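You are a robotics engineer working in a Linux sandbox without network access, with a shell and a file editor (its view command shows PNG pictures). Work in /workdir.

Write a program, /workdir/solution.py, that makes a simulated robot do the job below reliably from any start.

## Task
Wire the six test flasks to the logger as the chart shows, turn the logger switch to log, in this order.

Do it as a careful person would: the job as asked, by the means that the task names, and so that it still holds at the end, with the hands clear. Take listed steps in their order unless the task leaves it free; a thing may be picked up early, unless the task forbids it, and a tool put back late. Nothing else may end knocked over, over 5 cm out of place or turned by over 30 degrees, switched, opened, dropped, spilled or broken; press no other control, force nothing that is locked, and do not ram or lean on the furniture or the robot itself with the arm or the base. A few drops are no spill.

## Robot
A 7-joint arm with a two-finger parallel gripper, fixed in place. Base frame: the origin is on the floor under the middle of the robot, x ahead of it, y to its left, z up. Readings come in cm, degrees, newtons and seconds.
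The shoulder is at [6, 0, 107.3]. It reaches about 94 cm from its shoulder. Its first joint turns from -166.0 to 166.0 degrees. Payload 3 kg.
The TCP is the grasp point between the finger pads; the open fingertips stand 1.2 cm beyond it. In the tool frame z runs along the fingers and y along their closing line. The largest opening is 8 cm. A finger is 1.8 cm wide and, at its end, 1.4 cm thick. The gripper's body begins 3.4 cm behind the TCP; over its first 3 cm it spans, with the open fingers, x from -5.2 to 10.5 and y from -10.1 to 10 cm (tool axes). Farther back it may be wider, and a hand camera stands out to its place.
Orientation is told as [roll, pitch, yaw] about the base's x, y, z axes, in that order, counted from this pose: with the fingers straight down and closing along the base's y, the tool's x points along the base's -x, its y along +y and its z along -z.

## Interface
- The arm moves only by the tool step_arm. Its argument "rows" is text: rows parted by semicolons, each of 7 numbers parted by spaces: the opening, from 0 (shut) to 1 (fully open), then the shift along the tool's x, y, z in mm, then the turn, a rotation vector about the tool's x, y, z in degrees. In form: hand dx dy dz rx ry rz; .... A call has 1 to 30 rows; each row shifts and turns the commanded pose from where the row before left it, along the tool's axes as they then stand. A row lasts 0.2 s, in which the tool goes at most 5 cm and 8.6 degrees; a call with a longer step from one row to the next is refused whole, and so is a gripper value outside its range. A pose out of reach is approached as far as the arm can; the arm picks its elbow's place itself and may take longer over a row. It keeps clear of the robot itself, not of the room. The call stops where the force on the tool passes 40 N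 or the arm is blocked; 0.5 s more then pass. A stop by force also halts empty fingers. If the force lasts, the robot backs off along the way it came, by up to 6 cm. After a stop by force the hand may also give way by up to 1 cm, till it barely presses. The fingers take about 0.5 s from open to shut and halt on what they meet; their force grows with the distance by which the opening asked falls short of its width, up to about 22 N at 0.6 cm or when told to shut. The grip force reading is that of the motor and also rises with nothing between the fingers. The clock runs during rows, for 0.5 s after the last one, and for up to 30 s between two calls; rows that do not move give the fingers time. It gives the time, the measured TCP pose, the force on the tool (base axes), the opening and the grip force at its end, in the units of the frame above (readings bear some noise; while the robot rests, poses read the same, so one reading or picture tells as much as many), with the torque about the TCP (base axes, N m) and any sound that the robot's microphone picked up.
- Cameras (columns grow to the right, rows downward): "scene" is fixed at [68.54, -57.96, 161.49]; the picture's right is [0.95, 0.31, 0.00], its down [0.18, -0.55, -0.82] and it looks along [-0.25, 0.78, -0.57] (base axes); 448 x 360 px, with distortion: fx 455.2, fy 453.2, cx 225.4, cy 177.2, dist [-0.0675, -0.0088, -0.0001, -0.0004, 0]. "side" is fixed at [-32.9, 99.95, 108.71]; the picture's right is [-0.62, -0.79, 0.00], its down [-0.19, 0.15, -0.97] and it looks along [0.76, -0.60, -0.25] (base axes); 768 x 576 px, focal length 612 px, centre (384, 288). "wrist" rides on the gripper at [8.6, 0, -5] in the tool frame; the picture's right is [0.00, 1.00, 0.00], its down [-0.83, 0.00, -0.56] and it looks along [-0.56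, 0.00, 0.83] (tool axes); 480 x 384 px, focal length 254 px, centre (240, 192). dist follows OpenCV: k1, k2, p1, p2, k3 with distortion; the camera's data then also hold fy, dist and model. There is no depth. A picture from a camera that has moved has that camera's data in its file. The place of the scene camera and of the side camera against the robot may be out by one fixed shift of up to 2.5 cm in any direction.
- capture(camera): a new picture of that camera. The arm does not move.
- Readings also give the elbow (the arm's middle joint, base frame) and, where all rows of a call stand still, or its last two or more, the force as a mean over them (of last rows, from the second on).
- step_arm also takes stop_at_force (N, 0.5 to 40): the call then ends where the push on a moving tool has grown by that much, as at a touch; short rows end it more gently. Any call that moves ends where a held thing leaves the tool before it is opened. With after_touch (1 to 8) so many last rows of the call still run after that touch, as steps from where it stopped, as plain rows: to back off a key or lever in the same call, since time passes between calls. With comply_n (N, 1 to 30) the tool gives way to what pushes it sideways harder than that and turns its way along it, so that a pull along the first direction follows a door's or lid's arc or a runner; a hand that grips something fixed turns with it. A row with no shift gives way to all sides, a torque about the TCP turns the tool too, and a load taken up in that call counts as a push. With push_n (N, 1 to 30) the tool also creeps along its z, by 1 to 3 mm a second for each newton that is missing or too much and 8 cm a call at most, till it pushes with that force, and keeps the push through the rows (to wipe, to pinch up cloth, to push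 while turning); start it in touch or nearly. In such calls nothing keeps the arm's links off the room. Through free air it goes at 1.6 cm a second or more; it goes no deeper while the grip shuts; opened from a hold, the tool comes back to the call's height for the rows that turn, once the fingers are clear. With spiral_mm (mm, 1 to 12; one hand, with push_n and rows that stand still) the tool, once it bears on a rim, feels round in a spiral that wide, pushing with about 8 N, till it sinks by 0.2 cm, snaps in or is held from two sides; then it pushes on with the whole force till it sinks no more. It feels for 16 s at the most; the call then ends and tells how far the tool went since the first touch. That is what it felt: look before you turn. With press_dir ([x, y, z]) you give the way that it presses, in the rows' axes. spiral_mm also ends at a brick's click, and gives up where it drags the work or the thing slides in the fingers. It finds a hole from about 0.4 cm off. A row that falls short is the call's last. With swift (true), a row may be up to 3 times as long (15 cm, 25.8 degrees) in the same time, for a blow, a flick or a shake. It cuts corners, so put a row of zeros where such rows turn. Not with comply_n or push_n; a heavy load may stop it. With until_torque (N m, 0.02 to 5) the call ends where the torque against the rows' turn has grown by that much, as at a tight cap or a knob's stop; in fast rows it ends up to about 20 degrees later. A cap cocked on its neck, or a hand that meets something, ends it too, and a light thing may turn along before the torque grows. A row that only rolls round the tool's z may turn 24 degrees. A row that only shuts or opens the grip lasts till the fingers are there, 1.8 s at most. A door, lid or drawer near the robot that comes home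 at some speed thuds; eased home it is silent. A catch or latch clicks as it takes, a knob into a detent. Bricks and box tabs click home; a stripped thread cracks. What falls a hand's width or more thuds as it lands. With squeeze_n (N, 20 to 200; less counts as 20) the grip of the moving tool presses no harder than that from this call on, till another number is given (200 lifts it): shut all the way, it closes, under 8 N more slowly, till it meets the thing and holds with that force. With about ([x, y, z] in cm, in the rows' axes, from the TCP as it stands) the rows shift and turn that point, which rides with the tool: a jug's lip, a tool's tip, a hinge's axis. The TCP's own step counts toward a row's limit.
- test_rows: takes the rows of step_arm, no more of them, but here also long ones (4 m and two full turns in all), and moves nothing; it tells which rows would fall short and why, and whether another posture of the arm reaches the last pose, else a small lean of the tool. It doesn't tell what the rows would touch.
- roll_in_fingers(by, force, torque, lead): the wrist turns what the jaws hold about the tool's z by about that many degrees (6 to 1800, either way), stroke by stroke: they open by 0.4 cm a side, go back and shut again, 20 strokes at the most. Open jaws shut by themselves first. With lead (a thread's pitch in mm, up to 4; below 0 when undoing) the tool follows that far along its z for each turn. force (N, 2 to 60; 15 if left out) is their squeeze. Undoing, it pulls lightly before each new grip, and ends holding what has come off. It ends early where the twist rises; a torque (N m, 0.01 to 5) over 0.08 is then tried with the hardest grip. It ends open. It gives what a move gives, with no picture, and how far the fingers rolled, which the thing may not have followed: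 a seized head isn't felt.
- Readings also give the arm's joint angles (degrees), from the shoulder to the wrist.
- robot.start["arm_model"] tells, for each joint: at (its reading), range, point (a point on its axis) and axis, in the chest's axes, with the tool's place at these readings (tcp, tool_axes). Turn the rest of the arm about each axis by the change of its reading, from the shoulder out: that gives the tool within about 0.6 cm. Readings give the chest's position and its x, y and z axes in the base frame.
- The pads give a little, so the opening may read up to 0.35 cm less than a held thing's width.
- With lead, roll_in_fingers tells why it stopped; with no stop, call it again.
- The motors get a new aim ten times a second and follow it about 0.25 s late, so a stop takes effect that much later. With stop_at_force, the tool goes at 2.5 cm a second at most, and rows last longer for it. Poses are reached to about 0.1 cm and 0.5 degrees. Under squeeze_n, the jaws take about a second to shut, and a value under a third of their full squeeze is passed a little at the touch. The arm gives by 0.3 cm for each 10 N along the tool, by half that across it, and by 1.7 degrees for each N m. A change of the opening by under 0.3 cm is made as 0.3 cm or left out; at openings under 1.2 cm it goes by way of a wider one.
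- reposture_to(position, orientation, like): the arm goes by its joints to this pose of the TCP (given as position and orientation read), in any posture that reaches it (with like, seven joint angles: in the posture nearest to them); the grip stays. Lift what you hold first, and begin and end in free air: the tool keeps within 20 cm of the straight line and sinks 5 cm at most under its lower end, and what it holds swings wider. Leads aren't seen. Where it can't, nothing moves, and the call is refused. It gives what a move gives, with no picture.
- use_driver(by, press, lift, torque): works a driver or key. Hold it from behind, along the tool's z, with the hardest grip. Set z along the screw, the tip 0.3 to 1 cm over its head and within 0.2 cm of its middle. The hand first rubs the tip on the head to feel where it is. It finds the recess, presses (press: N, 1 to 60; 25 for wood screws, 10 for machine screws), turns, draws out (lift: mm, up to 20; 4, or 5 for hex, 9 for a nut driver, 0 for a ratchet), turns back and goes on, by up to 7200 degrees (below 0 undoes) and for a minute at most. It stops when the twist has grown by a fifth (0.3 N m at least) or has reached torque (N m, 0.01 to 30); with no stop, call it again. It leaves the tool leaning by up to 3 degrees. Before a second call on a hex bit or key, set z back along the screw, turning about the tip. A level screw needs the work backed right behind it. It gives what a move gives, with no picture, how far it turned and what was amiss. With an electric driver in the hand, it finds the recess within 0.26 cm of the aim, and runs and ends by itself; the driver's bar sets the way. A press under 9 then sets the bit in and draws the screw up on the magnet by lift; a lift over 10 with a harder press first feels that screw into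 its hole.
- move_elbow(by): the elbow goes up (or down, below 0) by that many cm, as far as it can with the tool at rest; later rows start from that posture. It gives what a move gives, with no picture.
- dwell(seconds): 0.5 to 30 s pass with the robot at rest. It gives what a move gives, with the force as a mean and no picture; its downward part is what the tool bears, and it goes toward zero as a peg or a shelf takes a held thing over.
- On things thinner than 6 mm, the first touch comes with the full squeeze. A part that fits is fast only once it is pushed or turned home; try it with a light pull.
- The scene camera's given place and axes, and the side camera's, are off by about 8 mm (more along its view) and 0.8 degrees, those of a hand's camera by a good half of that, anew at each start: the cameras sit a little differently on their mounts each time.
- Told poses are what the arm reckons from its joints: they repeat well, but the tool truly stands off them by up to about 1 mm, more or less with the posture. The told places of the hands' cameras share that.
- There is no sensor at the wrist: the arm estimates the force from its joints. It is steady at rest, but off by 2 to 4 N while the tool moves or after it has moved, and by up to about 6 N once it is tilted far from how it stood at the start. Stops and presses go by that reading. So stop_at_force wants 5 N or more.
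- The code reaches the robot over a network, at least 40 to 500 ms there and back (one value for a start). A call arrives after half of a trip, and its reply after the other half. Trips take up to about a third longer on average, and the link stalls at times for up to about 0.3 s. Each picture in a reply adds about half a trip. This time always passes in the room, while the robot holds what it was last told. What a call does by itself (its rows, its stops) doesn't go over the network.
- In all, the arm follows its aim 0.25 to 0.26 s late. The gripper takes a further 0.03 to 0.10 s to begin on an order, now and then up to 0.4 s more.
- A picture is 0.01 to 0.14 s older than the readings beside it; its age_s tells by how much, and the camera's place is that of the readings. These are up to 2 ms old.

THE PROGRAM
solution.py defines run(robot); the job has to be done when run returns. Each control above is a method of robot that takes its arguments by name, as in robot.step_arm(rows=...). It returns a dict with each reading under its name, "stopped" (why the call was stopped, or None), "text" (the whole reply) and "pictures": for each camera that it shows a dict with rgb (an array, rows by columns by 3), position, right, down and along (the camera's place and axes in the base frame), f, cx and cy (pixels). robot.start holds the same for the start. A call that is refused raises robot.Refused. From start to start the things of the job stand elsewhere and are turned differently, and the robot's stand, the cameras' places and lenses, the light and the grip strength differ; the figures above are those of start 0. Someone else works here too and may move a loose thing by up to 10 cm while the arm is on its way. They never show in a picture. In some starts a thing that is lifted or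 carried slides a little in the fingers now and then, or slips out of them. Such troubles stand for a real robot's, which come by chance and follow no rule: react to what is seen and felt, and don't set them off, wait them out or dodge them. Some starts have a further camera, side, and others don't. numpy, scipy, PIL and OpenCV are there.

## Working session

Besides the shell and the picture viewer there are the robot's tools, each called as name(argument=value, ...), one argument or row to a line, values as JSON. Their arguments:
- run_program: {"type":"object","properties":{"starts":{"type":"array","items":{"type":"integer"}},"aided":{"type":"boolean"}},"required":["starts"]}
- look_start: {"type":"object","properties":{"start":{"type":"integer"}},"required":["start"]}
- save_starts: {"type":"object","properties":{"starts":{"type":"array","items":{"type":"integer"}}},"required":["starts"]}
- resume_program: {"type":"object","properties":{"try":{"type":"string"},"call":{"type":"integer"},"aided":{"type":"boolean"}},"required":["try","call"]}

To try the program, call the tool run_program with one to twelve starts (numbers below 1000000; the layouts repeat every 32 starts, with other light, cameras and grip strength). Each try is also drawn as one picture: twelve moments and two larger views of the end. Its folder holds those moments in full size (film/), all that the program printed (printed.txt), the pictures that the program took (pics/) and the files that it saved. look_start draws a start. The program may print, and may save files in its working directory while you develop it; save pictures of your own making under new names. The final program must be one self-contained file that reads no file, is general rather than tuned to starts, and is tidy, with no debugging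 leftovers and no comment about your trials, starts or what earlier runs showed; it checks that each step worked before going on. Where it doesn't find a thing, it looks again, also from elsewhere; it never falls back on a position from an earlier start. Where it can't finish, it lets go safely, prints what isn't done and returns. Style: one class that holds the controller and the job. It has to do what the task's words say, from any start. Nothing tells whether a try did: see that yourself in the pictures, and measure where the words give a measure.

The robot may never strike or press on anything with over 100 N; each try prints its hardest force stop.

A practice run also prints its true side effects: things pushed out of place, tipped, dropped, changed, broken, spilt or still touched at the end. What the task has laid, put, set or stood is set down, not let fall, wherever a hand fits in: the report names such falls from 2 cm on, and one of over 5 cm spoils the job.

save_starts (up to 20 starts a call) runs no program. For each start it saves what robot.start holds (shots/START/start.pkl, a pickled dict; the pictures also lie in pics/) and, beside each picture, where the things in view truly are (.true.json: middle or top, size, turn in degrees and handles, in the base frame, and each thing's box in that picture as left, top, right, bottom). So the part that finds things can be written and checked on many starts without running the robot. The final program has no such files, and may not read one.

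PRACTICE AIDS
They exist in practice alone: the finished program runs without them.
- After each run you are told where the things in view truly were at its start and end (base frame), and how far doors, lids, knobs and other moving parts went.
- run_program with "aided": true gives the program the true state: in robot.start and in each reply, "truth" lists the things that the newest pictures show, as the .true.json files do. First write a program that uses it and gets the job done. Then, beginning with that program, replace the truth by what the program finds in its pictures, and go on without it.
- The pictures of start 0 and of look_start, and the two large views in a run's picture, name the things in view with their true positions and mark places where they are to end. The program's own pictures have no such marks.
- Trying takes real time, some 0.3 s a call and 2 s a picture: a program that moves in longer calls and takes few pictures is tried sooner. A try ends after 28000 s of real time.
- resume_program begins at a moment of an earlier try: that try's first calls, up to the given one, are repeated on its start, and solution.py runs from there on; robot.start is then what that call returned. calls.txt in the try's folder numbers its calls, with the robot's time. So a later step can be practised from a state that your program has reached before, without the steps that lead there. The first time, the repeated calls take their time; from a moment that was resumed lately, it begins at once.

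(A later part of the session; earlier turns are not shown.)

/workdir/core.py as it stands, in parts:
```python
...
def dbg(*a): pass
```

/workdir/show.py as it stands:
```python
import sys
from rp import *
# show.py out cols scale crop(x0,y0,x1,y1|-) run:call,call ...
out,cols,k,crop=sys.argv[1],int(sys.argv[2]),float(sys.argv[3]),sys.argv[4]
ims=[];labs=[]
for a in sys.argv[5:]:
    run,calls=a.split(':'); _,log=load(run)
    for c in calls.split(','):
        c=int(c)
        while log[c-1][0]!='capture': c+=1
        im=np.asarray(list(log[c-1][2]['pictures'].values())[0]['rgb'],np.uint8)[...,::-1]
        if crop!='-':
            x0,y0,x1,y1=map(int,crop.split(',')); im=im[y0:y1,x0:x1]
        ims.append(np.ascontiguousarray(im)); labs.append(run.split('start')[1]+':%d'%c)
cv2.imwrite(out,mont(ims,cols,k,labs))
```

run_program(
  starts=[101,102,107,108,109,124,125,105,140,156],
)

```text
start 101: the program ran to its end; ended at 385 s after 241 calls; force stops 0; side effects: none; picture: runs/020_start101/film.png
truly, at the start (base frame, cm): red lead middle [16.9, 58.0, 73.4]; red plug middle [14.7, 82.6, 73.6], turned -49.0 degrees; red plug middle [40.1, 52.5, 73.6], turned -50.0 degrees; yellow lead middle [20.5, 52.0, 73.2]; yellow plug middle [22.4, 71.1, 73.6], turned -59.0 degrees; yellow plug middle [38.4, 44.5, 73.6], turned -62.0 degrees; green lead middle [17.1, 55.0, 73.5]; green plug middle [15.1, 69.5, 73.6], turned -42.0 degrees; green plug middle [30.5, 52.8, 73.6], turned -42.0 degrees; blue lead middle [48.2, 24.5, 73.5]; blue plug middle [62.0, 21.9, 73.7], turned -47.0 degrees; blue plug middle [46.8, 38.8, 73.7], turned -46.0 degrees; white lead middle [50.9, 29.2, 73.2]; white plug middle [69.5, 24.1, 73.6], turned -52.0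 degrees; white plug middle [50.2, 48.4, 73.6], turned -52.0 degrees; orange lead middle [49.2, 25.7, 73.3]
truly, at the end (base frame, cm): red lead middle [22.8, 63.1, 77.8]; red plug middle [22.2, 81.6, 88.0], turned -45.0 degrees; red plug middle [44.1, 59.7, 77.0], turned -45.0 degrees; yellow lead middle [29.0, 59.3, 78.1]; yellow plug middle [28.2, 75.6, 88.0], turned -45.0 degrees; yellow plug middle [47.0, 56.9, 77.0], turned -45.0 degrees; green lead middle [30.5, 60.0, 80.1]; green plug middle [34.2, 69.6, 88.0], turned -45.0 degrees; green plug middle [41.3, 62.5, 77.0], turned -45.0 degrees; blue lead middle [53.4, 37.6, 79.7]; blue plug middle [62.5, 41.3, 88.0], turned -45.0 degrees; blue plug middle [55.4, 48.4, 77.0], turned -45.0 degrees; white lead middle [52.3, 36.5, 78.0]; white plug middle [68.5, 35.3, 88.0], turned -45.0 degrees; white plug middle [49.8, 54.0, 77.0], turned -45.0 degrees; orange lead middle [54.4, 32.2, 78.8]
All six flasks are wired and the logger is switched to LOG.

start 102: the program ran to its end; ended at 478 s after 282 calls; force stops 0; side effects: none; picture: runs/020_start102/film.png
truly, at the start (base frame, cm): red lead middle [-0.2, 55.9, 73.2]; red plug middle [-2.4, 80.1, 73.6], turned -49.0 degrees; red plug middle [23.5, 50.3, 73.6], turned -49.0 degrees; yellow lead middle [2.5, 57.3, 73.2]; yellow plug middle [1.2, 76.5, 73.6], turned -50.0 degrees; yellow plug middle [21.2, 52.7, 73.6], turned -50.0 degrees; green lead middle [11.5, 59.1, 73.3]; green plug middle [4.4, 71.3, 73.6], turned -23.0 degrees; green plug middle [25.3, 62.4, 73.6], turned -23.0 degrees; blue lead middle [27.3, 28.7, 73.5]; blue plug middle [41.3, 28.6, 73.6], turned -36.0 degrees; blue plug middle [23.1, 42.6,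 73.6], turned -34.0 degrees; white lead middle [34.5, 23.8, 73.3]; white plug middle [51.4, 18.9, 73.6], turned -44.0 degrees; white plug middle [33.8, 44.2, 73.6], turned -48.0 degrees; orange lead middle [36.4, 23.3, 73.3]
truly, at the end (base frame, cm): red lead middle [7.6, 61.7, 77.3]; red plug middle [8.1, 81.6, 88.0], turned -45.0 degrees; red plug middle [30.0, 59.7, 77.0], turned -45.0 degrees; yellow lead middle [15.4, 59.2, 78.2]; yellow plug middle [14.1, 75.6, 88.0], turned -45.0 degrees; yellow plug middle [32.8, 56.8, 77.0], turned -45.0 degrees; green lead middle [16.4, 59.9, 80.3]; green plug middle [20.1, 69.6, 88.0], turned -45.0 degrees; green plug middle [27.2, 62.5, 77.0], turned -45.0 degrees; blue lead middle [37.0, 39.6, 80.9]; blue plug middle [48.4, 41.3, 88.0], turned -45.0 degrees; blue plug middle [41.3, 48.4, 77.0], turned -46.0 degrees; white lead middle [38.7, 36.0, 77.7]; white plug middle [54.4, 35.3, 88.0], turned -45.0 degrees; white plug middle [35.6, 54.0, 77.0], turned -45.0 degrees; orange lead middle [42.1, 29.6, 79.0]
All six flasks are wired and the logger is switched to LOG.

start 107: the program ran to its end; ended at 478 s after 259 calls; force stops 0; side effects: none; picture: runs/020_start107/film.png
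truly, at the start (base frame, cm): red lead middle [7.2, 52.0, 73.1]; red plug middle [9.3, 76.2, 73.6], turned -58.0 degrees; red plug middle [29.5, 42.3, 73.6], turned -61.0 degrees; yellow lead middle [13.5, 48.2, 73.3]; yellow plug middle [6.1, 66.0, 73.6], turned -28.0 degrees; yellow plug middle [32.5, 50.1, 73.6], turned -30.0 degrees; green lead middle [16.9, 57.4, 73.3]; green plug middle [16.2, 71.5, 73.6], turned -50.0 degrees; green plug middle [30.7, 54.0, 73.6], turned -50.0 degrees; blue lead middle [47.0, 24.1, 73.4]; blue plug middle [60.0, 17.9, 73.7], turned -67.0 degrees; blue plug middle [49.4, 37.9, 73.6], turned -62.0 degrees; white lead middle [48.6, 22.7, 73.4]; white plug middle [68.0, 20.0, 73.6], turned -48.0 degrees; white plug middle [46.2, 41.7, 73.6], turned -40.0 degrees; orange lead middle [40.2, 21.2, 73.0]
truly, at the end (base frame, cm): red lead middle [18.8, 59.9, 77.2]; red plug middle [18.6, 78.1, 88.0], turned -45.0 degrees; red plug middle [40.6, 56.1, 77.0], turned -45.0 degrees; yellow lead middle [25.6, 55.4, 78.0]; yellow plug middle [24.7, 72.1, 88.0], turned -45.0 degrees; yellow plug middle [43.4, 53.3, 77.0], turned -45.0 degrees; green lead middle [27.0, 56.5, 80.2]; green plug middle [30.7, 66.0, 88.0], turned -45.0 degrees; green plug middle [37.8, 59.0, 77.0], turned -45.0 degrees; blue lead middle [50.2, 33.9, 79.6]; blue plug middle [59.0, 37.8, 88.0], turned -45.0 degrees; blue plug middle [51.9, 44.8, 77.0], turned -45.0 degrees; white lead middle [48.9, 33.6, 78.0]; white plug middle [65.0, 31.7, 88.0], turned -45.0 degrees; white plug middle [46.2, 50.5, 77.0], turned -45.0 degrees; orange lead middle [50.0, 26.3, 77.3]
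All six flasks are wired and the logger is switched to LOG.

start 108: the program ran to its end; ended at 421 s after 257 calls; force stops 0; side effects: none; picture: runs/020_start108/film.png
truly, at the start (base frame, cm): red lead middle [33.4, 26.9, 73.0]; red plug middle [45.7, 47.9, 73.6], turned -85.0 degrees; red plug middle [49.3, 8.5, 73.6], turned -85.0 degrees; yellow lead middle [35.1, 31.6, 73.2]; yellow plug middle [50.0, 43.9, 73.6], turned -104.0 degrees; yellow plug middle [42.3, 13.7, 73.6], turned -104.0 degrees; green lead middle [39.7, 24.3, 73.3]; green plug middle [43.8, 37.9, 73.6], turned -70.0 degrees; green plug middle [51.5, 16.5, 73.6], turned -70.0 degrees; blue lead middle [41.2, -15.2, 73.3]; blue plug middle [46.8, -28.2, 73.6], turned -104.0 degrees; blue plug middle [52.2, -6.1, 73.6], turned -104.0 degrees; white lead middle [38.3, -17.6, 73.2]; white plug middle [49.0, -33.7, 73.6], turned -92.0 degrees; white plug middle [50.3, -2.6, 73.6], turned -92.0 degrees; orange lead middle [36.2, -18.3, 73.2]
truly, at the end (base frame, cm): red lead middle [45.5, 26.8, 77.8]; red plug middle [58.4, 42.0, 88.0], turned -90.0 degrees; red plug middle [58.4, 11.0, 77.0], turned -90.0 degrees; yellow lead middle [47.3, 21.4, 78.2]; yellow plug middle [58.4, 33.5, 88.0], turned -90.0 degrees; yellow plug middle [58.4, 7.0, 77.0], turned -90.0 degrees; green lead middle [49.0, 20.8, 80.3]; green plug middle [58.4, 25.0, 88.0], turned -90.0 degrees; green plug middle [58.4, 15.0, 77.0], turned -90.0 degrees; blue lead middle [49.4, -11.1, 79.5]; blue plug middle [58.4, -15.0, 88.0], turned -90.0 degrees; blue plug middle [58.4, -5.0, 77.0], turned -90.0 degrees; white lead middle [48.1, -10.7, 78.2]; white plug middle [58.4, -23.5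, 88.0], turned -90.0 degrees; white plug middle [58.4, 3.0, 77.0], turned -90.0 degrees; orange lead middle [43.9, -17.7, 77.3]
All six flasks are wired and the logger is switched to LOG.

start 109: the program ran to its end; ended at 628 s after 285 calls; force stops 0; side effects: none; picture: runs/020_start109/film.png
truly, at the start (base frame, cm): red lead middle [-0.9, 53.5, 73.2]; red plug middle [-3.1, 77.7, 73.6], turned -49.0 degrees; red plug middle [22.8, 47.8, 73.6], turned -49.0 degrees; yellow lead middle [-2.6, 44.8, 72.4]; yellow plug middle [1.3, 63.8, 73.7], turned -62.0 degrees; yellow plug middle [14.0, 35.4, 73.6], turned -66.0 degrees; green lead middle [2.8, 58.1, 73.3]; green plug middle [0.1, 72.1, 73.6], turned -43.0 degrees; green plug middle [16.8, 56.7, 73.6], turned -43.0 degrees; blue lead middle [32.7, 23.7, 73.3]; blue plug middle [46.7, 21.3, 73.6], turned -46.0 degrees; blue plug middle [31.0, 37.8, 73.6], turned -46.0 degrees; white lead middle [30.6, 19.9, 73.3]; white plug middle [50.2, 18.4, 73.6], turned -42.0 degrees; white plug middle [26.4, 37.9, 73.7], turned -45.0 degrees; orange lead middle [29.2, 23.3, 73.3]
truly, at the end (base frame, cm): red lead middle [4.1, 58.0, 77.2]; red plug middle [4.5, 78.1, 88.0], turned -45.0 degrees; red plug middle [26.4, 56.1, 77.0], turned -45.0 degrees; yellow lead middle [12.4, 57.1, 77.7]; yellow plug middle [10.5, 72.1, 88.0], turned -45.0 degrees; yellow plug middle [29.3, 53.3, 77.0], turned -45.0 degrees; green lead middle [13.0, 57.0, 79.4]; green plug middle [16.5, 66.0, 88.0], turned -46.0 degrees; green plug middle [23.6, 59.0, 77.0], turned -45.0 degrees; blue lead middle [34.4, 34.4, 80.9]; blue plug middle [44.8, 37.7, 88.0], turned -45.0 degrees; blue plug middle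 [37.7, 44.8, 77.0], turned -45.0 degrees; white lead middle [34.5, 32.9, 78.1]; white plug middle [50.8, 31.7, 88.0], turned -45.0 degrees; white plug middle [32.1, 50.5, 77.0], turned -45.0 degrees; orange lead middle [37.6, 26.0, 77.6]
All six flasks are wired and the logger is switched to LOG.

start 124: the program ran to its end; ended at 2357 s after 1363 calls; force stops 1, the hardest at 40 N; side effects: none; picture: runs/020_start124/film.png
truly, at the start (base frame, cm): red lead middle [7.4, 57.1, 73.2]; red plug middle [6.4, 81.4, 73.6], turned -52.0 degrees; red plug middle [30.7, 50.5, 73.6], turned -55.0 degrees; yellow lead middle [16.0, 52.7, 73.3]; yellow plug middle [13.0, 71.2, 73.6], turned -44.0 degrees; yellow plug middle [35.7, 50.1, 73.6], turned -50.0 degrees; green lead middle [12.2, 58.5, 73.4]; green plug middle [10.1, 72.3, 73.6], turned -45.0 degrees; green plug middle [26.3, 57.0, 73.6], turned -45.0 degrees; blue lead middle [46.5, 31.4, 73.3]; blue plug middle [59.4, 25.5, 73.6], turned -61.0 degrees; blue plug middle [48.5, 45.4, 73.6], turned -61.0 degrees; white lead middle [46.4, 27.1, 73.2]; white plug middle [65.5, 24.5, 73.6], turned -44.0 degrees; white plug middle [43.1, 46.1, 73.6], turned -44.0 degrees; orange lead middle [38.1, 19.7, 71.3]
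truly, at the end (base frame, cm): red lead middle [15.3, 61.9, 77.2]; red plug middle [15.1, 81.6, 88.0], turned -45.0 degrees; red plug middle [37.1, 59.7, 77.0], turned -45.0 degrees; yellow lead middle [17.5, 59.3, 77.4]; yellow plug middle [21.1, 75.6, 88.0], turned -45.0 degrees; yellow plug middle [30.8, 58.4, 73.8], turned -27.0 degrees; green lead middle [33.0, 60.7, 80.5]; green plug middle [27.1, 69.6, 88.0], turned -28.0 degrees; green plug middle [34.1, 62.4, 77.0], turned -45.0 degrees; blue lead middle [46.6, 37.7, 79.3]; blue plug middle [55.4, 41.3, 88.0], turned -45.0 degrees; blue plug middle [48.4, 48.4, 77.0], turned -45.0 degrees; white lead middle [45.5, 37.2, 77.9]; white plug middle [61.4, 35.3, 88.0], turned -45.0 degrees; white plug middle [42.7, 54.0, 77.0], turned -45.0 degrees; orange lead middle [47.0, 29.3, 77.3]
Stopped: not every plug could be put in. Not done: yellow plug in channel 3, switch to LOG

start 125: the program ran to its end; ended at 452 s after 258 calls; force stops 0; side effects: none; picture: runs/020_start125/film.png
truly, at the start (base frame, cm): red lead middle [9.0, 57.1, 73.2]; red plug middle [7.5, 81.4, 73.6], turned -50.0 degrees; red plug middle [32.6, 50.9, 73.6], turned -52.0 degrees; yellow lead middle [7.4, 55.3, 73.4]; yellow plug middle [5.8, 74.2, 73.6], turned -54.0 degrees; yellow plug middle [25.9, 50.4, 73.6], turned -49.0 degrees; green lead middle [15.3, 62.0, 73.3]; green plug middle [13.1, 76.0, 73.6], turned -45.0 degrees; green plug middle [29.3, 60.0, 73.6], turned -45.0 degrees; blue lead middle [42.7, 28.6, 73.3]; blue plug middle [54.8, 21.2, 73.6], turned -68.0 degrees; blue plug middle [46.4, 42.3, 73.6], turned -68.0 degrees; white lead middle [41.4, 23.8, 73.2]; white plug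 middle [60.2, 19.6, 73.6], turned -49.0 degrees; white plug middle [39.8, 43.0, 73.6], turned -49.0 degrees; orange lead middle [40.1, 36.9, 73.5]
truly, at the end (base frame, cm): red lead middle [14.5, 61.8, 77.2]; red plug middle [15.1, 81.6, 88.0], turned -45.0 degrees; red plug middle [37.0, 59.7, 77.0], turned -45.0 degrees; yellow lead middle [22.3, 58.9, 78.7]; yellow plug middle [21.1, 75.6, 88.0], turned -45.0 degrees; yellow plug middle [39.9, 56.9, 77.0], turned -45.0 degrees; green lead middle [23.4, 60.0, 80.3]; green plug middle [27.1, 69.6, 88.0], turned -45.0 degrees; green plug middle [34.2, 62.5, 77.0], turned -45.0 degrees; blue lead middle [47.3, 37.8, 79.1]; blue plug middle [55.4, 41.3, 88.0], turned -45.0 degrees; blue plug middle [48.3, 48.3, 77.0], turned -45.0 degrees; white lead middle [45.7, 37.4, 77.6]; white plug middle [61.4, 35.3, 88.0], turned -45.0 degrees; white plug middle [42.7, 54.0, 77.0], turned -45.0 degrees; orange lead middle [50.4, 32.3, 77.4]
All six flasks are wired and the logger is switched to LOG.

start 105: the program ran to its end; ended at 391 s after 229 calls; force stops 0; side effects: none; picture: runs/020_start105/film.png
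truly, at the start (base frame, cm): red lead middle [50.9, 30.9, 71.5]; red plug middle [63.1, 51.8, 73.6], turned -86.0 degrees; red plug middle [66.1, 12.4, 73.6], turned -86.0 degrees; yellow lead middle [56.3, 32.2, 73.2]; yellow plug middle [67.3, 48.1, 73.6], turned -88.0 degrees; yellow plug middle [68.1, 17.0, 73.6], turned -88.0 degrees; green lead middle [60.0, 33.8, 73.3]; green plug middle [70.9, 42.9, 73.6], turned -103.0 degrees; green plug middle [65.6, 20.8, 73.6], turned -103.0 degrees; blue lead middle [61.2, -13.1, 73.3]; blue plug middle [70.8, -23.5, 73.6], turned -84.0 degrees; blue plug middle [68.4, -0.9, 73.6], turned -84.0 degrees; white lead middle [58.4, -12.3, 73.2]; white plug middle [69.3, -28.2, 73.6], turned -92.0 degrees; white plug middle [70.2, 2.9, 73.6], turned -92.0 degrees; orange lead middle [52.1, -18.0, 72.6]
truly, at the end (base frame, cm): red lead middle [64.0, 32.0, 77.3]; red plug middle [78.4, 47.0, 88.0], turned -90.0 degrees; red plug middle [78.4, 16.0, 77.0], turned -90.0 degrees; yellow lead middle [67.8, 26.2, 78.2]; yellow plug middle [78.4, 38.5, 88.0], turned -90.0 degrees; yellow plug middle [78.4, 12.0, 77.0], turned -90.0 degrees; green lead middle [69.0, 25.9, 80.3]; green plug middle [78.4, 30.0, 88.0], turned -90.0 degrees; green plug middle [78.4, 20.0, 77.0], turned -90.0 degrees; blue lead middle [69.6, -6.3, 79.3]; blue plug middle [78.4, -10.0, 88.0], turned -90.0 degrees; blue plug middle [78.4, 0.0, 77.0], turned -90.0 degrees; white lead middle [68.4, -5.7, 77.9]; white plug middle [78.4, -18.5, 88.0], turned -90.0 degrees; white plug middle [78.4, 8.0, 77.0], turned -90.0 degrees; orange lead middle [64.7, -13.1, 76.8]
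All six flasks are wired and the logger is switched to LOG.

start 140: the program ran to its end; ended at 509 s after 259 calls; force stops 0; side effects: none; picture: runs/020_start140/film.png
truly, at the start (base frame, cm): red lead middle [33.4, 26.9, 73.0]; red plug middle [45.7, 47.9, 73.6], turned -85.0 degrees; red plug middle [49.3, 8.5, 73.6], turned -85.0 degrees; yellow lead middle [35.1, 31.6, 73.2]; yellow plug middle [50.0, 43.9, 73.6], turned -104.0 degrees; yellow plug middle [42.3, 13.7, 73.6], turned -104.0 degrees; green lead middle [39.7, 24.3, 73.3]; green plug middle [43.8, 37.9, 73.6], turned -70.0 degrees; green plug middle [51.5, 16.5, 73.6], turned -70.0 degrees; blue lead middle [41.2, -15.2, 73.3]; blue plug middle [46.8, -28.2, 73.6], turned -104.0 degrees; blue plug middle [52.2, -6.1, 73.6], turned -104.0 degrees; white lead middle [38.3, -17.6, 73.2]; white plug middle [49.0, -33.7, 73.6], turned -92.0 degrees; white plug middle [50.3, -2.6, 73.6], turned -92.0 degrees; orange lead middle [36.2, -18.3, 73.2]
truly, at the end (base frame, cm): red lead middle [45.5, 27.0, 77.8]; red plug middle [58.4, 42.0, 88.0], turned -90.0 degrees; red plug middle [58.4, 11.0, 77.0], turned -90.0 degrees; yellow lead middle [47.3, 21.4, 78.2]; yellow plug middle [58.4, 33.5, 88.0], turned -90.0 degrees; yellow plug middle [58.4, 7.0, 77.0], turned -90.0 degrees; green lead middle [49.0, 20.8, 80.3]; green plug middle [58.4, 25.0, 88.0], turned -90.0 degrees; green plug middle [58.4, 15.0, 77.0], turned -90.0 degrees; blue lead middle [49.4, -11.1, 79.5]; blue plug middle [58.4, -15.0, 88.0], turned -90.0 degrees; blue plug middle [58.4, -5.0, 77.0], turned -90.0 degrees; white lead middle [48.1, -10.7, 78.3]; white plug middle [58.4, -23.5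, 88.0], turned -90.0 degrees; white plug middle [58.4, 3.0, 77.0], turned -90.0 degrees; orange lead middle [43.9, -17.7, 77.3]
All six flasks are wired and the logger is switched to LOG.

start 156: the program ran to its end; ended at 430 s after 242 calls; force stops 0; side effects: none; picture: runs/020_start156/film.png
truly, at the start (base frame, cm): red lead middle [7.4, 57.1, 73.2]; red plug middle [6.4, 81.4, 73.6], turned -52.0 degrees; red plug middle [30.7, 50.5, 73.6], turned -55.0 degrees; yellow lead middle [16.0, 52.7, 73.3]; yellow plug middle [13.0, 71.2, 73.6], turned -44.0 degrees; yellow plug middle [35.7, 50.1, 73.6], turned -50.0 degrees; green lead middle [12.2, 58.5, 73.4]; green plug middle [10.1, 72.3, 73.6], turned -45.0 degrees; green plug middle [26.3, 57.0, 73.6], turned -45.0 degrees; blue lead middle [46.5, 31.4, 73.3]; blue plug middle [59.4, 25.5, 73.6], turned -61.0 degrees; blue plug middle [48.5, 45.4, 73.6], turned -61.0 degrees; white lead middle [46.4, 27.1, 73.2]; white plug middle [65.5, 24.5, 73.6], turned -44.0 degrees; white plug middle [43.1, 46.1, 73.6], turned -44.0 degrees; orange lead middle [38.1, 19.7, 71.3]
truly, at the end (base frame, cm): red lead middle [14.4, 61.9, 77.2]; red plug middle [15.1, 81.6, 88.0], turned -46.0 degrees; red plug middle [37.1, 59.7, 77.0], turned -45.0 degrees; yellow lead middle [22.2, 59.0, 78.7]; yellow plug middle [21.1, 75.6, 88.0], turned -45.0 degrees; yellow plug middle [39.9, 56.8, 77.0], turned -45.0 degrees; green lead middle [22.8, 61.5, 80.9]; green plug middle [27.1, 69.6, 88.0], turned -45.0 degrees; green plug middle [34.2, 62.5, 77.0], turned -45.0 degrees; blue lead middle [46.5, 37.7, 79.3]; blue plug middle [55.4, 41.3, 88.0], turned -45.0 degrees; blue plug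 middle [48.4, 48.4, 77.0], turned -45.0 degrees; white lead middle [45.7, 37.1, 77.9]; white plug middle [61.4, 35.3, 88.0], turned -45.0 degrees; white plug middle [42.7, 54.0, 77.0], turned -45.0 degrees; orange lead middle [47.0, 29.2, 77.3]
All six flasks are wired and the logger is switched to LOG.
```

```bash
cd /workdir; python3 summ.py 020 8 | cut -c1-130; grep -v "#v" runs/020_start124/dbg.txt | grep -E "^survey|TOW|PARK|SNAG|^--|BAD|STEREO|UNSEEN|EMPTY|RESEAT|LOST|ASKEW|limit|RESULT" | sed "s/'aside.*cost'/c/; s/{'tilt'//" | cut -c1-125 | sed -n 1,120p
```

```text
020_start101 ['RESULT [] tries 12 moves 1'] ok
020_start102 ['RESULT [] tries 12 moves 4'] ok
020_start105 ['RESULT [] tries 12 moves 0'] ok
020_start107 ['RESULT [] tries 12 moves 2'] ok
     @144 yellow B t0: HARDER [ 0.25 -0.01 -0.03] [3.3, 2.0, 0.2] snap
     TOW blue: BAD GRIP 0.0 0.12
     @194 STEREO 207 blue [-12.52 -35.3 0.65 -29.1 -2.44 0. ] 0.77
020_start108 ['RESULT [] tries 12 moves 2'] ok
020_start109 ['RESULT [] tries 13 moves 1'] ok
     @113 orange 5 t0: SPIRAL [-0.67 -0.02 -0.29] [-0.4, 1.8, -0.6] None
     @113 orange 5 t0: HARDER [-0.56 -0.02 -0.28] [0.2, 1.4, 1.8] None
     @113 orange 5 t0: SPIRAL [-0.74 -0.03 -0.47] [-0.3, -0.9, -0.6] None
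     @113 orange 5 t0: HARDER [-0.64 -0.05 -0.46] [0.5, 0.2, 1.2] None
     @113 orange 5 t0: SPIRAL [-0.44 -0.03 -0.34] [-1.0, 1.2, -0.4] None
     @113 orange 5 t0: HARDER [-0.3 -0.01 -0.32] [-0.4, 0.9, 2.4] None
     @150 orange 5 t1: SPIRAL [-0.59 0.01 -0.23] [1.5, 0.5, -1.4] None
     @150 orange 5 t1: HARDER [-0.03 0. -0.17] [0.0, -0.3, 1.1] snap
020_start124 ["RESULT ['channel 2', 'channel 3'] tries 10 moves 27", "RESULT ['channel 2'] tries 18 moves 39", "RESULT ['channel 3
     PARK yellow: BAD GRIP 2.13 0.9
     @152 STEREO 164 yellow [-19.91 -2.66 0.49 14.56 -4.34 0. ] 0.6
     @299 STEREO 305 green None None
     @307 STEREO 313 green None None
     @326 UNSEEN [('green', 141), ('green', 83), ('green', 1)]
     TOW green: BAD GRIP 0.0 -0.02
     @326 STEREO 339 green None None
     @341 STEREO 347 green None None
020_start125 ['RESULT [] tries 12 moves 2'] ok
     @31 white 4 t0: SPIRAL [-0.54 0.07 0.19] [-1.1, -1.1, 1.1] None
     @31 white 4 t0: HARDER [0.01 0.04 0.03] [-2.6, -3.3, 1.2] snap
020_start140 ['RESULT [] tries 12 moves 2'] ok
020_start156 ['RESULT [] tries 12 moves 1'] ok
     TOW green: SNAGGED [-22.97 23.77 2.4 ] [6.5, 1.0, 1.5]
survey 19 re(-12.6,3.9,-10)0.75 or(-16.0,-3.0,2)0.69 ye(-9.4,0.2,-6)0.70 gr(-11.1,11.5,-1)0.80 bl(-3.7,-12.1,-18)0.72 wh(-6.8
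-- green channel 1 try 0 : 12.0, 'ahead': -0.5, c: 0.1}
survey 35 re(-12.6,4.0,-9)0.75 or(-15.9,-3.0,1)0.67 ye(-9.3,0.2,-6)0.70 bl(-3.6,-12.1,-17)0.70 wh(-6.8,-8.1,0)0.77
  PARK blue [ -3.61 -12.12 -16.84] [-10. -15.] 0.19 0.18
survey 47 re(-12.6,3.9,-12)0.76 or(-16.0,-3.0,1)0.68 ye(-9.4,0.2,-6)0.71 bl(-10.0,-14.8,-5)0.78 wh(-6.8,-8.0,5)0.75
-- white channel 4 try 0 : 12.0, 'ahead': -0.5, c: 0.0}
survey 63 re(-12.6,3.9,-11)0.76 or(-16.0,-3.0,2)0.67 ye(-9.4,0.1,-7)0.71 bl(-5.4,-13.2,-22)0.71
-- blue channel 6 try 0 : 12.0, 'ahead': -0.5, c: 0.02}
survey 80 re(-12.6,4.0,-11)0.76 or(-15.9,-3.0,2)0.66 ye(-9.4,0.2,-6)0.72
-- orange channel 5 try 0 : 12.0, 'ahead': -0.5, c: 0.1}
survey 96 re(-12.6,3.9,-11)0.74 ye(-9.4,0.2,-6)0.72
  TOW red [-12.59   3.93 -11.23] [-18.  -3.] [-16.63   4.62  -6.73] 4.1 0.1 0.13
survey 107 re(-18.0,-4.5,-23)0.71 ye(-16.4,-1.5,2)0.63
  TOW red [-17.97  -4.49 -22.65] [-17.   3.] [-23.99  -1.81 -30.15] 6.6 0.8 1.19
survey 118 re(-17.0,2.8,3)0.62 ye(-16.0,4.6,18)0.65
  TOW yellow [-16.02   4.64  18.12] [-17.  -1.] [-24.68   2.02   6.12] 9.1 1.32 2.51
survey 130 re(-18.4,-1.6,-15)0.64 ye(-17.0,0.1,19)0.53
  TOW red [-18.44  -1.6  -15.26] [-21.   4.] [-22.34  -0.37 -18.26] 4.1 0.81 2.33
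survey 141 re(-20.8,3.3,-9)0.54 ye(-20.1,5.2,16)0.55
  TOW red [-20.8    3.29  -9.25] [-21.  -4.] [-24.86   3.69  -7.02] 4.1 0.47 2.79
survey 152 re(-21.2,-5.0,-17)0.65 ye(-20.4,-2.7,17)0.56
  PARK yellow [-20.36  -2.7   16.58] [-15.   0.] 1.67 2.28
  BAD GRIP 2.13 0.9
  STEREO 164 yellow [-19.91  -2.66   0.49  14.56  -4.34   0.  ] 0.6
survey 166 re(-21.3,-4.9,-18)0.66 ye(-20.3,-2.7,14)0.56
  TOW yellow [-20.33  -2.72  13.6 ] [-15.   0.] [-24.85  -3.44  -4.4 ] 4.6 2.45 2.98
survey 177 re(-16.0,-2.2,-23)0.69 ye(-14.7,0.1,7)0.61
  TOW yellow [-14.7    0.11   6.88] [-15.   5.] [-26.89   1.46 -44.9 ] 12.6 1.08 1.41
survey 189 re(-16.3,5.6,3)0.62 ye(-15.9,7.8,32)0.61
  TOW red [-16.27   5.55   2.82] [-21.  -3.] [-20.35   5.43  10.33] 4.1 0.78 2.79
survey 200 re(-21.1,-3.9,-17)0.61 ye(-19.9,-1.5,23)0.55
  TOW red [-21.05  -3.94 -16.96] [-21.   3.] [-24.98  -2.83 -21.46] 4.1 0.54 2.08
survey 211 re(-21.0,2.4,-7)0.56 ye(-20.5,4.3,16)0.58
  TOW yellow [-20.51   4.28  15.92] [-18.  -3.] [-27.85   2.67  -3.58] 7.6 1.75 2.33
survey 222 re(-18.6,-3.4,-1)0.60 ye(-18.0,-1.3,27)0.55
  TOW red [-18.57  -3.39  -0.86] [-18.   3.] [-24.16  -3.15 -11.36] 5.6 0.25 2.33
survey 233 re(-18.2,2.3,-4)0.59 ye(-17.6,4.1,17)0.63
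  TOW yellow [-17.55   4.11  17.48] [-17.  -2.] [-27.38   2.44 -12.52] 10.1 2.04 2.55
survey 245 re(-18.0,-0.1,17)0.57 ye(-18.1,1.7,36)0.53
  TOW red [-17.96  -0.13  16.94] [-10.   8.] [-24.29  -1.95   7.94] 6.6 0.32 2.4
survey 256 re(-10.6,9.2,15)0.69 ye(-10.7,11.2,35)0.55
  TOW yellow [-10.69  11.18  35.39] [-10.  21.] [-23.11   5.81 -30.11] 14.6 1.15 2.9
survey 267 re(-7.9,42.7,2)0.75 re(-12.7,17.8,10)0.62 ye(-10.9,28.0,-26)0.72 ye(-11.8,20.5,39)0.63 gr(-11.4,33.9,26)0.76
-- yellow flask B try 0 : 12.0, 'ahead': -0.5, c: 0.09}
survey 283 re(-7.9,42.7,-3)0.75 re(-12.9,16.9,10)0.73 ye(-12.4,20.1,47)0.66 ye(-1.5,28.8,165)0.41
-- red flask A try 0 : 20.0, 'ahead': -0.5, c: 0.13}
survey 299 re(-12.9,17.0,7)0.73 ye(-12.4,20.1,46)0.68
  STEREO 305 green None None
survey 307 re(-12.9,16.8,-1)0.63 ye(-12.5,19.8,43)0.70
  STEREO 313 green None None
survey 315 or(-15.2,-42.5,0)0.69 bl(-9.7,-34.1,-14)0.70 wh(-6.5,-38.7,-17)0.73
survey 317 re(-12.7,16.9,9)0.65 ye(-12.3,20.0,47)0.57
survey 319 re(-12.7,16.9,2)0.50 ye(-12.4,19.9,45)0.62
survey 322 re(-12.7,17.0,10)0.67 ye(-12.4,20.0,46)0.67
survey 324 or(-15.1,-42.4,0)0.66 bl(-9.7,-34.0,-15)0.72 wh(-6.4,-38.7,-19)0.56
survey 326 or(-15.1,-42.5,1)0.64 bl(-9.8,-34.2,-15)0.69 wh(-6.5,-38.7,-21)0.75
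  UNSEEN [('green', 141), ('green', 83), ('green', 1)]
  TOW green [ 3.08 11.71  0.  ] [-10.   8.] [ -6.18  11.35 -12.  ] 12.1 0.54 None
  BAD GRIP 0.0 -0.02
  STEREO 339 green None None
survey 341 re(-12.9,16.9,10)0.74 ye(-12.4,20.1,47)0.66 ye(-1.6,28.8,165)0.40
  STEREO 347 green None None
survey 349 re(-12.9,16.9,-2)0.61 ye(-12.5,19.9,44)0.69
  STEREO 355 green None None
survey 357 or(-15.3,-42.5,1)0.69 bl(-9.7,-34.1,-15)0.69 wh(-6.4,-38.7,-21)0.78
survey 359 re(-12.6,16.9,9)0.65 ye(-12.3,20.0,48)0.53
survey 361 re(-12.7,16.9,2)0.48 ye(-12.4,19.9,43)0.63
survey 364 re(-12.7,17.0,10)0.68 ye(-12.4,20.1,45)0.66
survey 366 or(-15.2,-42.4,1)0.66 bl(-9.7,-34.0,-14)0.72 wh(-6.4,-38.7,-23)0.53
survey 368 or(-15.1,-42.5,-0)0.64 bl(-9.7,-34.2,-15)0.70 wh(-6.6,-38.7,-22)0.66
  UNSEEN [('green', 141), ('green', 83), ('green', 1)]
  TOW green [ 2.93 11.37  0.  ] [-10.   8.] [ -8.37  11.89 -15.  ] 14.1 0.66 None
  BAD GRIP 0.0 0.02
  STEREO 381 green None None
survey 383 re(-12.9,16.9,9)0.73 ye(-12.4,20.1,47)0.68 ye(-1.6,28.9,165)0.43
  STEREO 389 green None None
survey 391 re(-12.9,16.8,0)0.62 ye(-12.5,19.9,44)0.68
  STEREO 397 green None None
survey 399 or(-15.3,-42.5,1)0.71 bl(-9.7,-34.1,-13)0.67 wh(-6.4,-38.7,-21)0.80
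survey 401 re(-12.7,16.9,8)0.65 ye(-12.3,20.0,46)0.57
survey 403 re(-12.7,16.8,8)0.50 ye(-12.4,19.9,43)0.61
survey 406 re(-12.7,17.0,9)0.66 ye(-12.5,20.0,45)0.66
survey 408 or(-15.2,-42.4,-0)0.65 bl(-9.7,-34.0,-14)0.72 wh(-6.4,-38.7,-18)0.59
survey 410 or(-15.1,-42.5,-0)0.63 bl(-9.8,-34.2,-14)0.69 wh(-6.6,-38.7,-20)0.74
  UNSEEN [('green', 141), ('green', 83), ('green', 1)]
  TOW green [ 3.3  11.01  0.  ] [-10.   8.] [-10.61  12.6  -25.  ] 17.1 0.72 None
  BAD GRIP 0.0 0.03
  STEREO 423 green None None
survey 425 re(-12.9,17.0,9)0.74 ye(-12.4,20.1,48)0.67 ye(-1.5,28.8,166)0.43
  STEREO 431 green None None
survey 433 re(-12.8,16.8,1)0.61 ye(-12.5,19.9,45)0.68
  STEREO 439 green None None
survey 441 or(-15.3,-42.5,1)0.69 bl(-9.7,-34.1,-14)0.68 wh(-6.4,-38.7,-20)0.79
survey 443 re(-12.7,16.8,8)0.65 ye(-12.3,20.0,47)0.58
survey 445 re(-12.8,16.8,3)0.49 ye(-12.4,19.9,44)0.62
survey 448 re(-12.7,17.0,8)0.65 ye(-12.4,20.1,45)0.66
survey 450 or(-15.1,-42.4,1)0.64 bl(-9.7,-34.0,-12)0.71 wh(-6.4,-38.7,-17)0.58
survey 452 or(-15.1,-42.5,-1)0.63 bl(-9.7,-34.2,-16)0.68 wh(-6.6,-38.7,-22)0.74
  UNSEEN [('green', 141), ('green', 83), ('green', 1)]
  TOW green [ 3.41 11.5   0.  ] [-10.   8.] [-5.44 11.21 -9.  ] 11.6 1.54 None
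   [stop #457] stopped in row 9: the force on the tool passed its limit at 40 N (the 
  BAD GRIP 0.0 0.08
  STEREO 465 green None None
survey 467 re(-12.9,17.0,7)0.73 ye(-12.4,20.1,48)0.67 ye(-1.5,28.8,164)0.42
  STEREO 473 green None None
survey 475 re(-12.9,16.9,-2)0.62 ye(-12.5,19.9,44)0.68
  STEREO 481 green None None
survey 483 or(-15.3,-42.4,1)0.70 bl(-9.7,-34.1,-14)0.68 wh(-6.4,-38.7,-18)0.77
survey 485 re(-12.7,16.9,8)0.64 ye(-12.3,20.0,47)0.56
survey 487 re(-12.7,16.8,7)0.50 ye(-12.4,19.9,45)0.59
survey 490 re(-12.7,17.0,9)0.69 ye(-12.4,20.1,46)0.66
survey 492 or(-15.2,-42.5,1)0.66 bl(-9.7,-34.0,-13)0.72 wh(-6.4,-38.8,-21)0.56
survey 494 or(-15.1,-42.5,1)0.64 bl(-9.7,-34.2,-14)0.69 wh(-6.6,-38.7,-24)0.66
  UNSEEN [('green', 141), ('green', 83), ('green', 1)]
  TOW green [ 3.21 11.19  0.  ] [-10.   8.] [ -8.59  11.96 -15.  ] 14.6 1.64 None
  BAD GRIP 0.0 0.01
  STEREO 507 green None None
survey 509 re(-12.9,17.0,8)0.73 ye(-12.4,20.1,48)0.67 ye(-1.6,28.9,165)0.43
  STEREO 515 green None None
survey 517 re(-12.9,16.8,-0)0.63 ye(-12.5,19.8,44)0.69
```

```bash
cd /workdir; python3 show.py v/a.png 3 1.35 - 020_start124:96,107,118,200,267,283,299,307,322
```

```text
(no output)
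```

View /workdir/v/a.png

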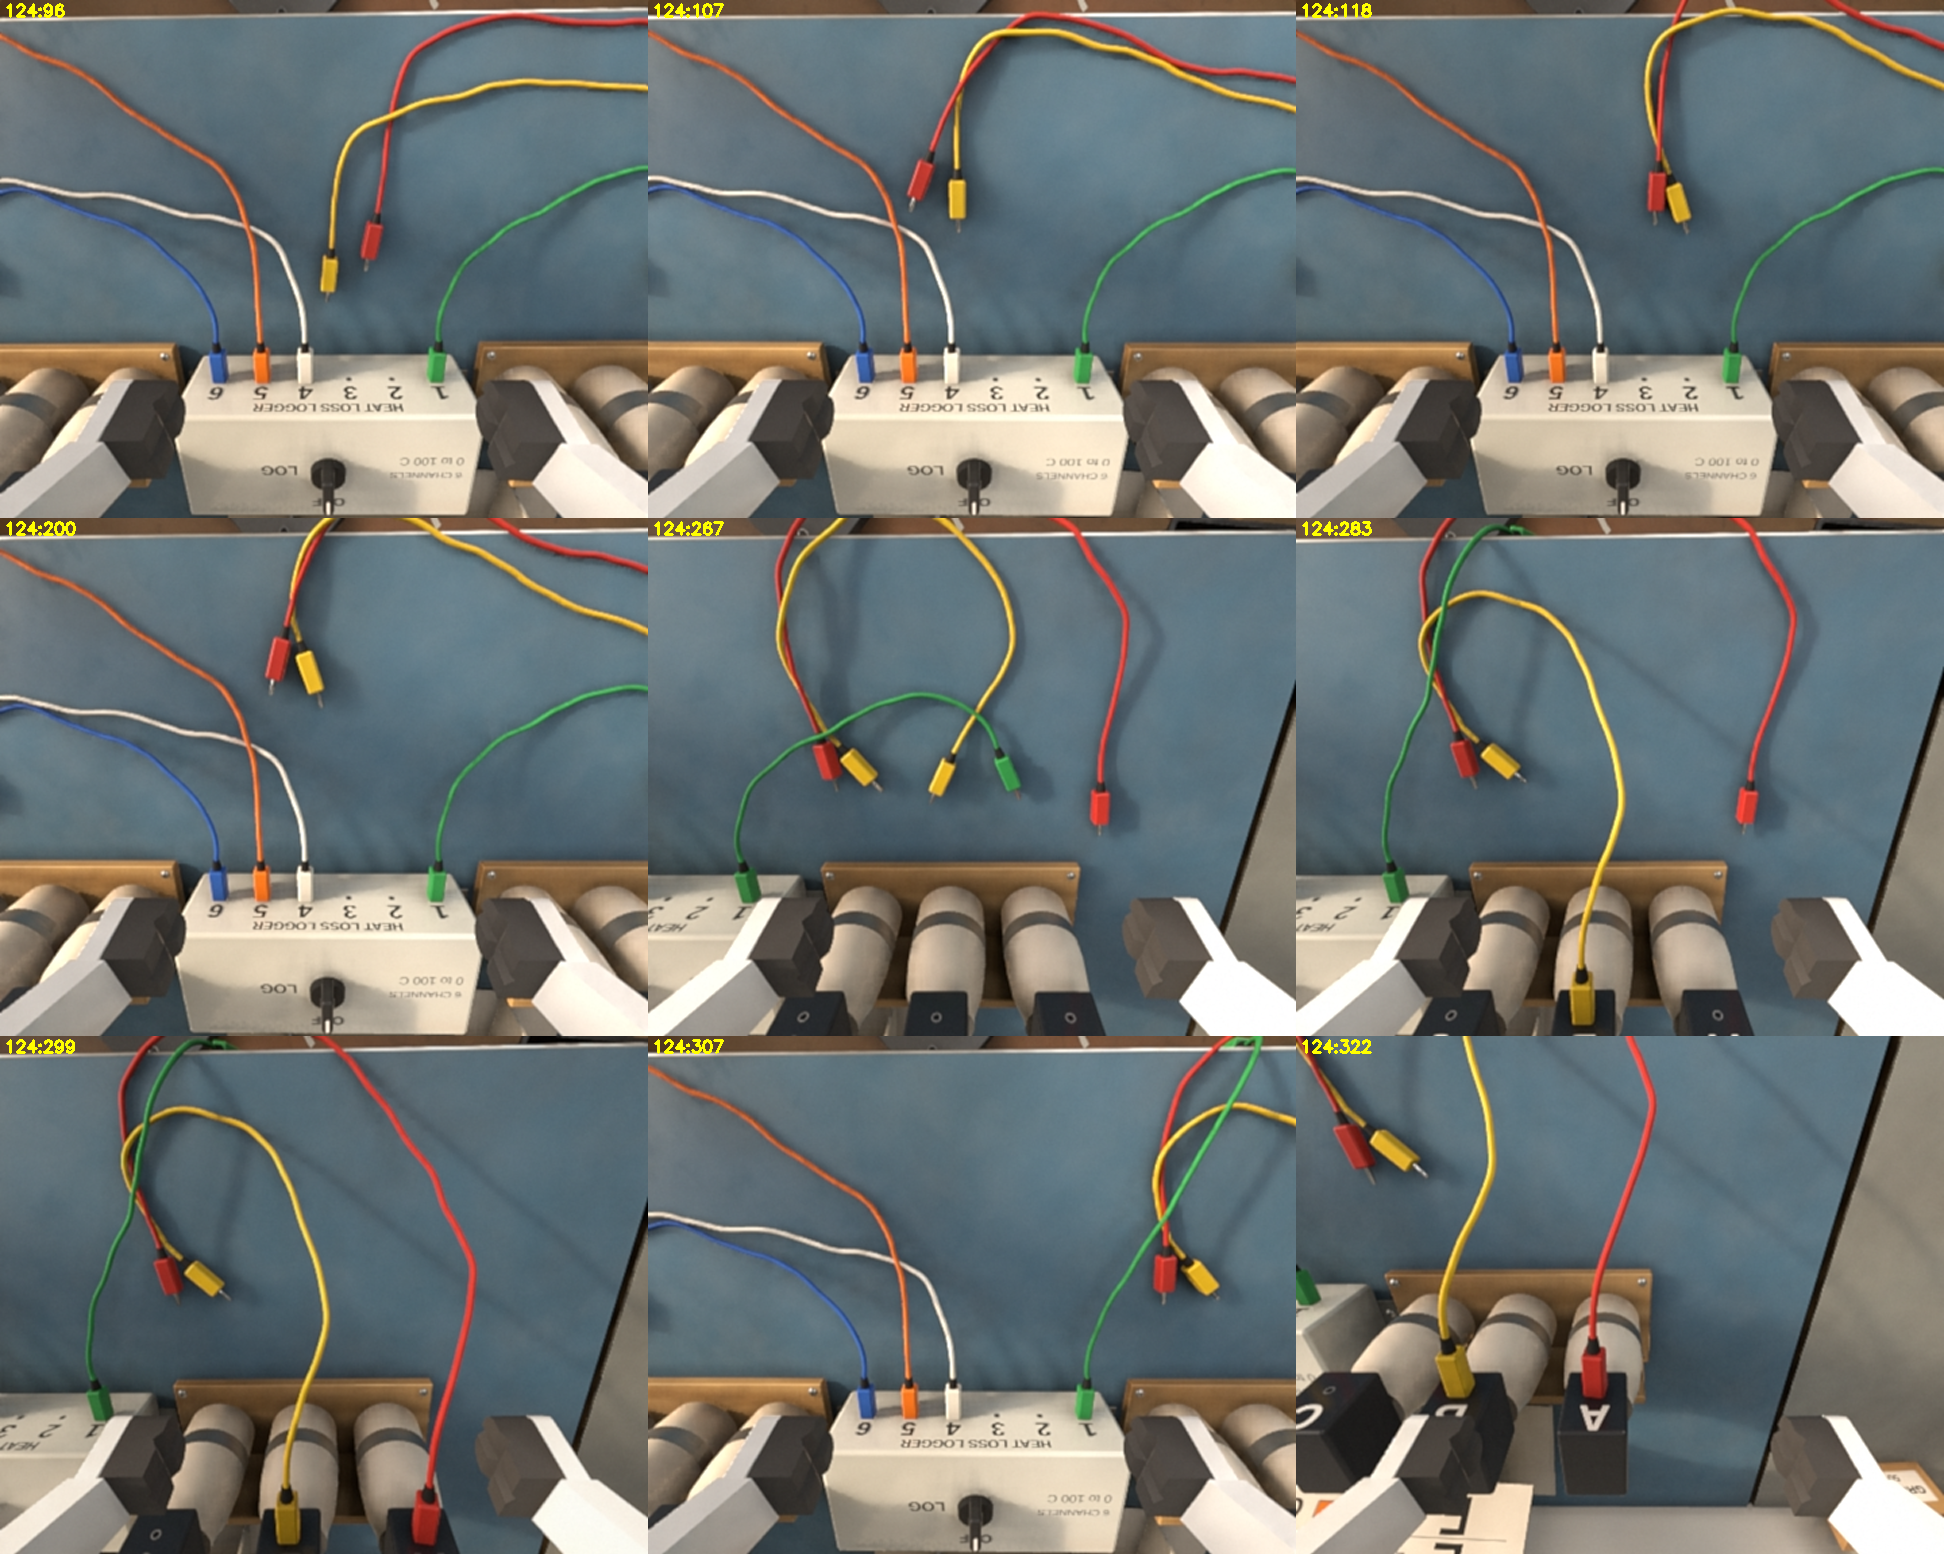

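```bash
cd /workdir; cat > t28.py <<'E'
import glob,re,sys
# what became of the other plugs after each action
def parse(f):
    S=[]
    for l in open(f):
        if l.startswith('survey'): S.append(dict(call=int(l.split()[1]),pl=re.findall(r'(\w\w)\(([-\d.]+),([-\d.]+),([-\d.]+)\)',l),opt={},act=None,notes=[]))
        elif S:
            m=re.match(r'\s+(\w+) grip (\S+) pinned (\S+) harm (\S+) (\w+) delay (\S+)',l)
            if m: S[-1]['opt'][m[1]]=(float(m[2]),float(m[3]),float(m[4]),m[5],float(m[6]))
            elif l.startswith('--') and not S[-1]['act']: S[-1]['act']=('FILL',l.split()[1],l.split()[2])
            elif re.match(r'\s+(TOW|PARK)',l) and not S[-1]['act']: S[-1]['act']=(l.split()[0],l.split()[1],'')
            elif re.search('BAD|SNAG|LOST',l): S[-1]['notes'].append(l.split()[0])
    return S
if __name__=='__main__':
  for f in sorted(sum((glob.glob(f'runs/{a}_*/dbg.txt') for a in sys.argv[2:]),[])):
    S=parse(f)
    if len(S)>45: S=S[:8]
    for a,b in zip(S,S[1:]):
        if not a['act'] or a['act'][1] not in a['opt']: continue
        k,c,where=a['act']; g,p,h,v,d=a['opt'][c]
        if sys.argv[1]=='fill' and k=='FILL' and (h>0.3 or p>0.2) and len(a['opt'])>1:
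            others=' '.join('%s %.1f/%.1f>%s'%(o[:2],*a['opt'][o][:2],'%.1f/%.1f'%b['opt'][o][:2] if o in b['opt'] else 'GONE') for o in a['opt'] if o!=c and (o==v or o not in b['opt'] or sum(b['opt'][o][:2])-sum(a['opt'][o][:2])>0.4))
            print(f[6:8]+f[14:-8].rjust(4),a['call'],where[0],c[:2],'g%.1f p%.1f h%.1f'%(g,p,h),'|',others)
        if sys.argv[1]=='move' and k!='FILL':
            best=lambda s:min((sum(o[:3]) for o in s['opt'].values()),default=9)
            print(f[6:8]+f[14:-8].rjust(4),a['call'],k[0],c[:2],'g%.1f p%.1f'%(g,p),'> '+('g%.1f p%.1f'%b['opt'][c][:2] if c in b['opt'] else 'GONE'),'best %.1f>%.1f'%(best(a),best(b)),*a['notes'])
E
python3 t28.py fill 013 015 016 020 | column -c 200
```

```text
bash: column: command not found
Exception ignored on flushing sys.stdout:
BrokenPipeError: [Errno 32] Broken pipe
```

```bash
cd /workdir; python3 t28.py move 013 015 016 020 | column -c 200; grep -A4 "^survey 267" runs/020_start124/dbg.txt | cut -c1-120
```

```text
survey 267 re(-7.9,42.7,2)0.75 re(-12.7,17.8,10)0.62 ye(-10.9,28.0,-26)0.72 ye(-11.8,20.5,39)0.63 gr(-11.4,33.9,26)0.76
    red grip 0.18 pinned 0.00 harm 0.08 green delay 0.26 #v
    yellow grip 0.09 pinned 0.12 harm 0.00 red delay 0.25 #v
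    green grip 0.06 pinned 0.50 harm 2.97 red delay 0.21 #v
-- yellow flask B try 0 {'tilt': 12.0, 'ahead': -0.5, 'aside': 0.0, 'opening': 2.4, 'cost': 0.09}bash: column: command not found
```

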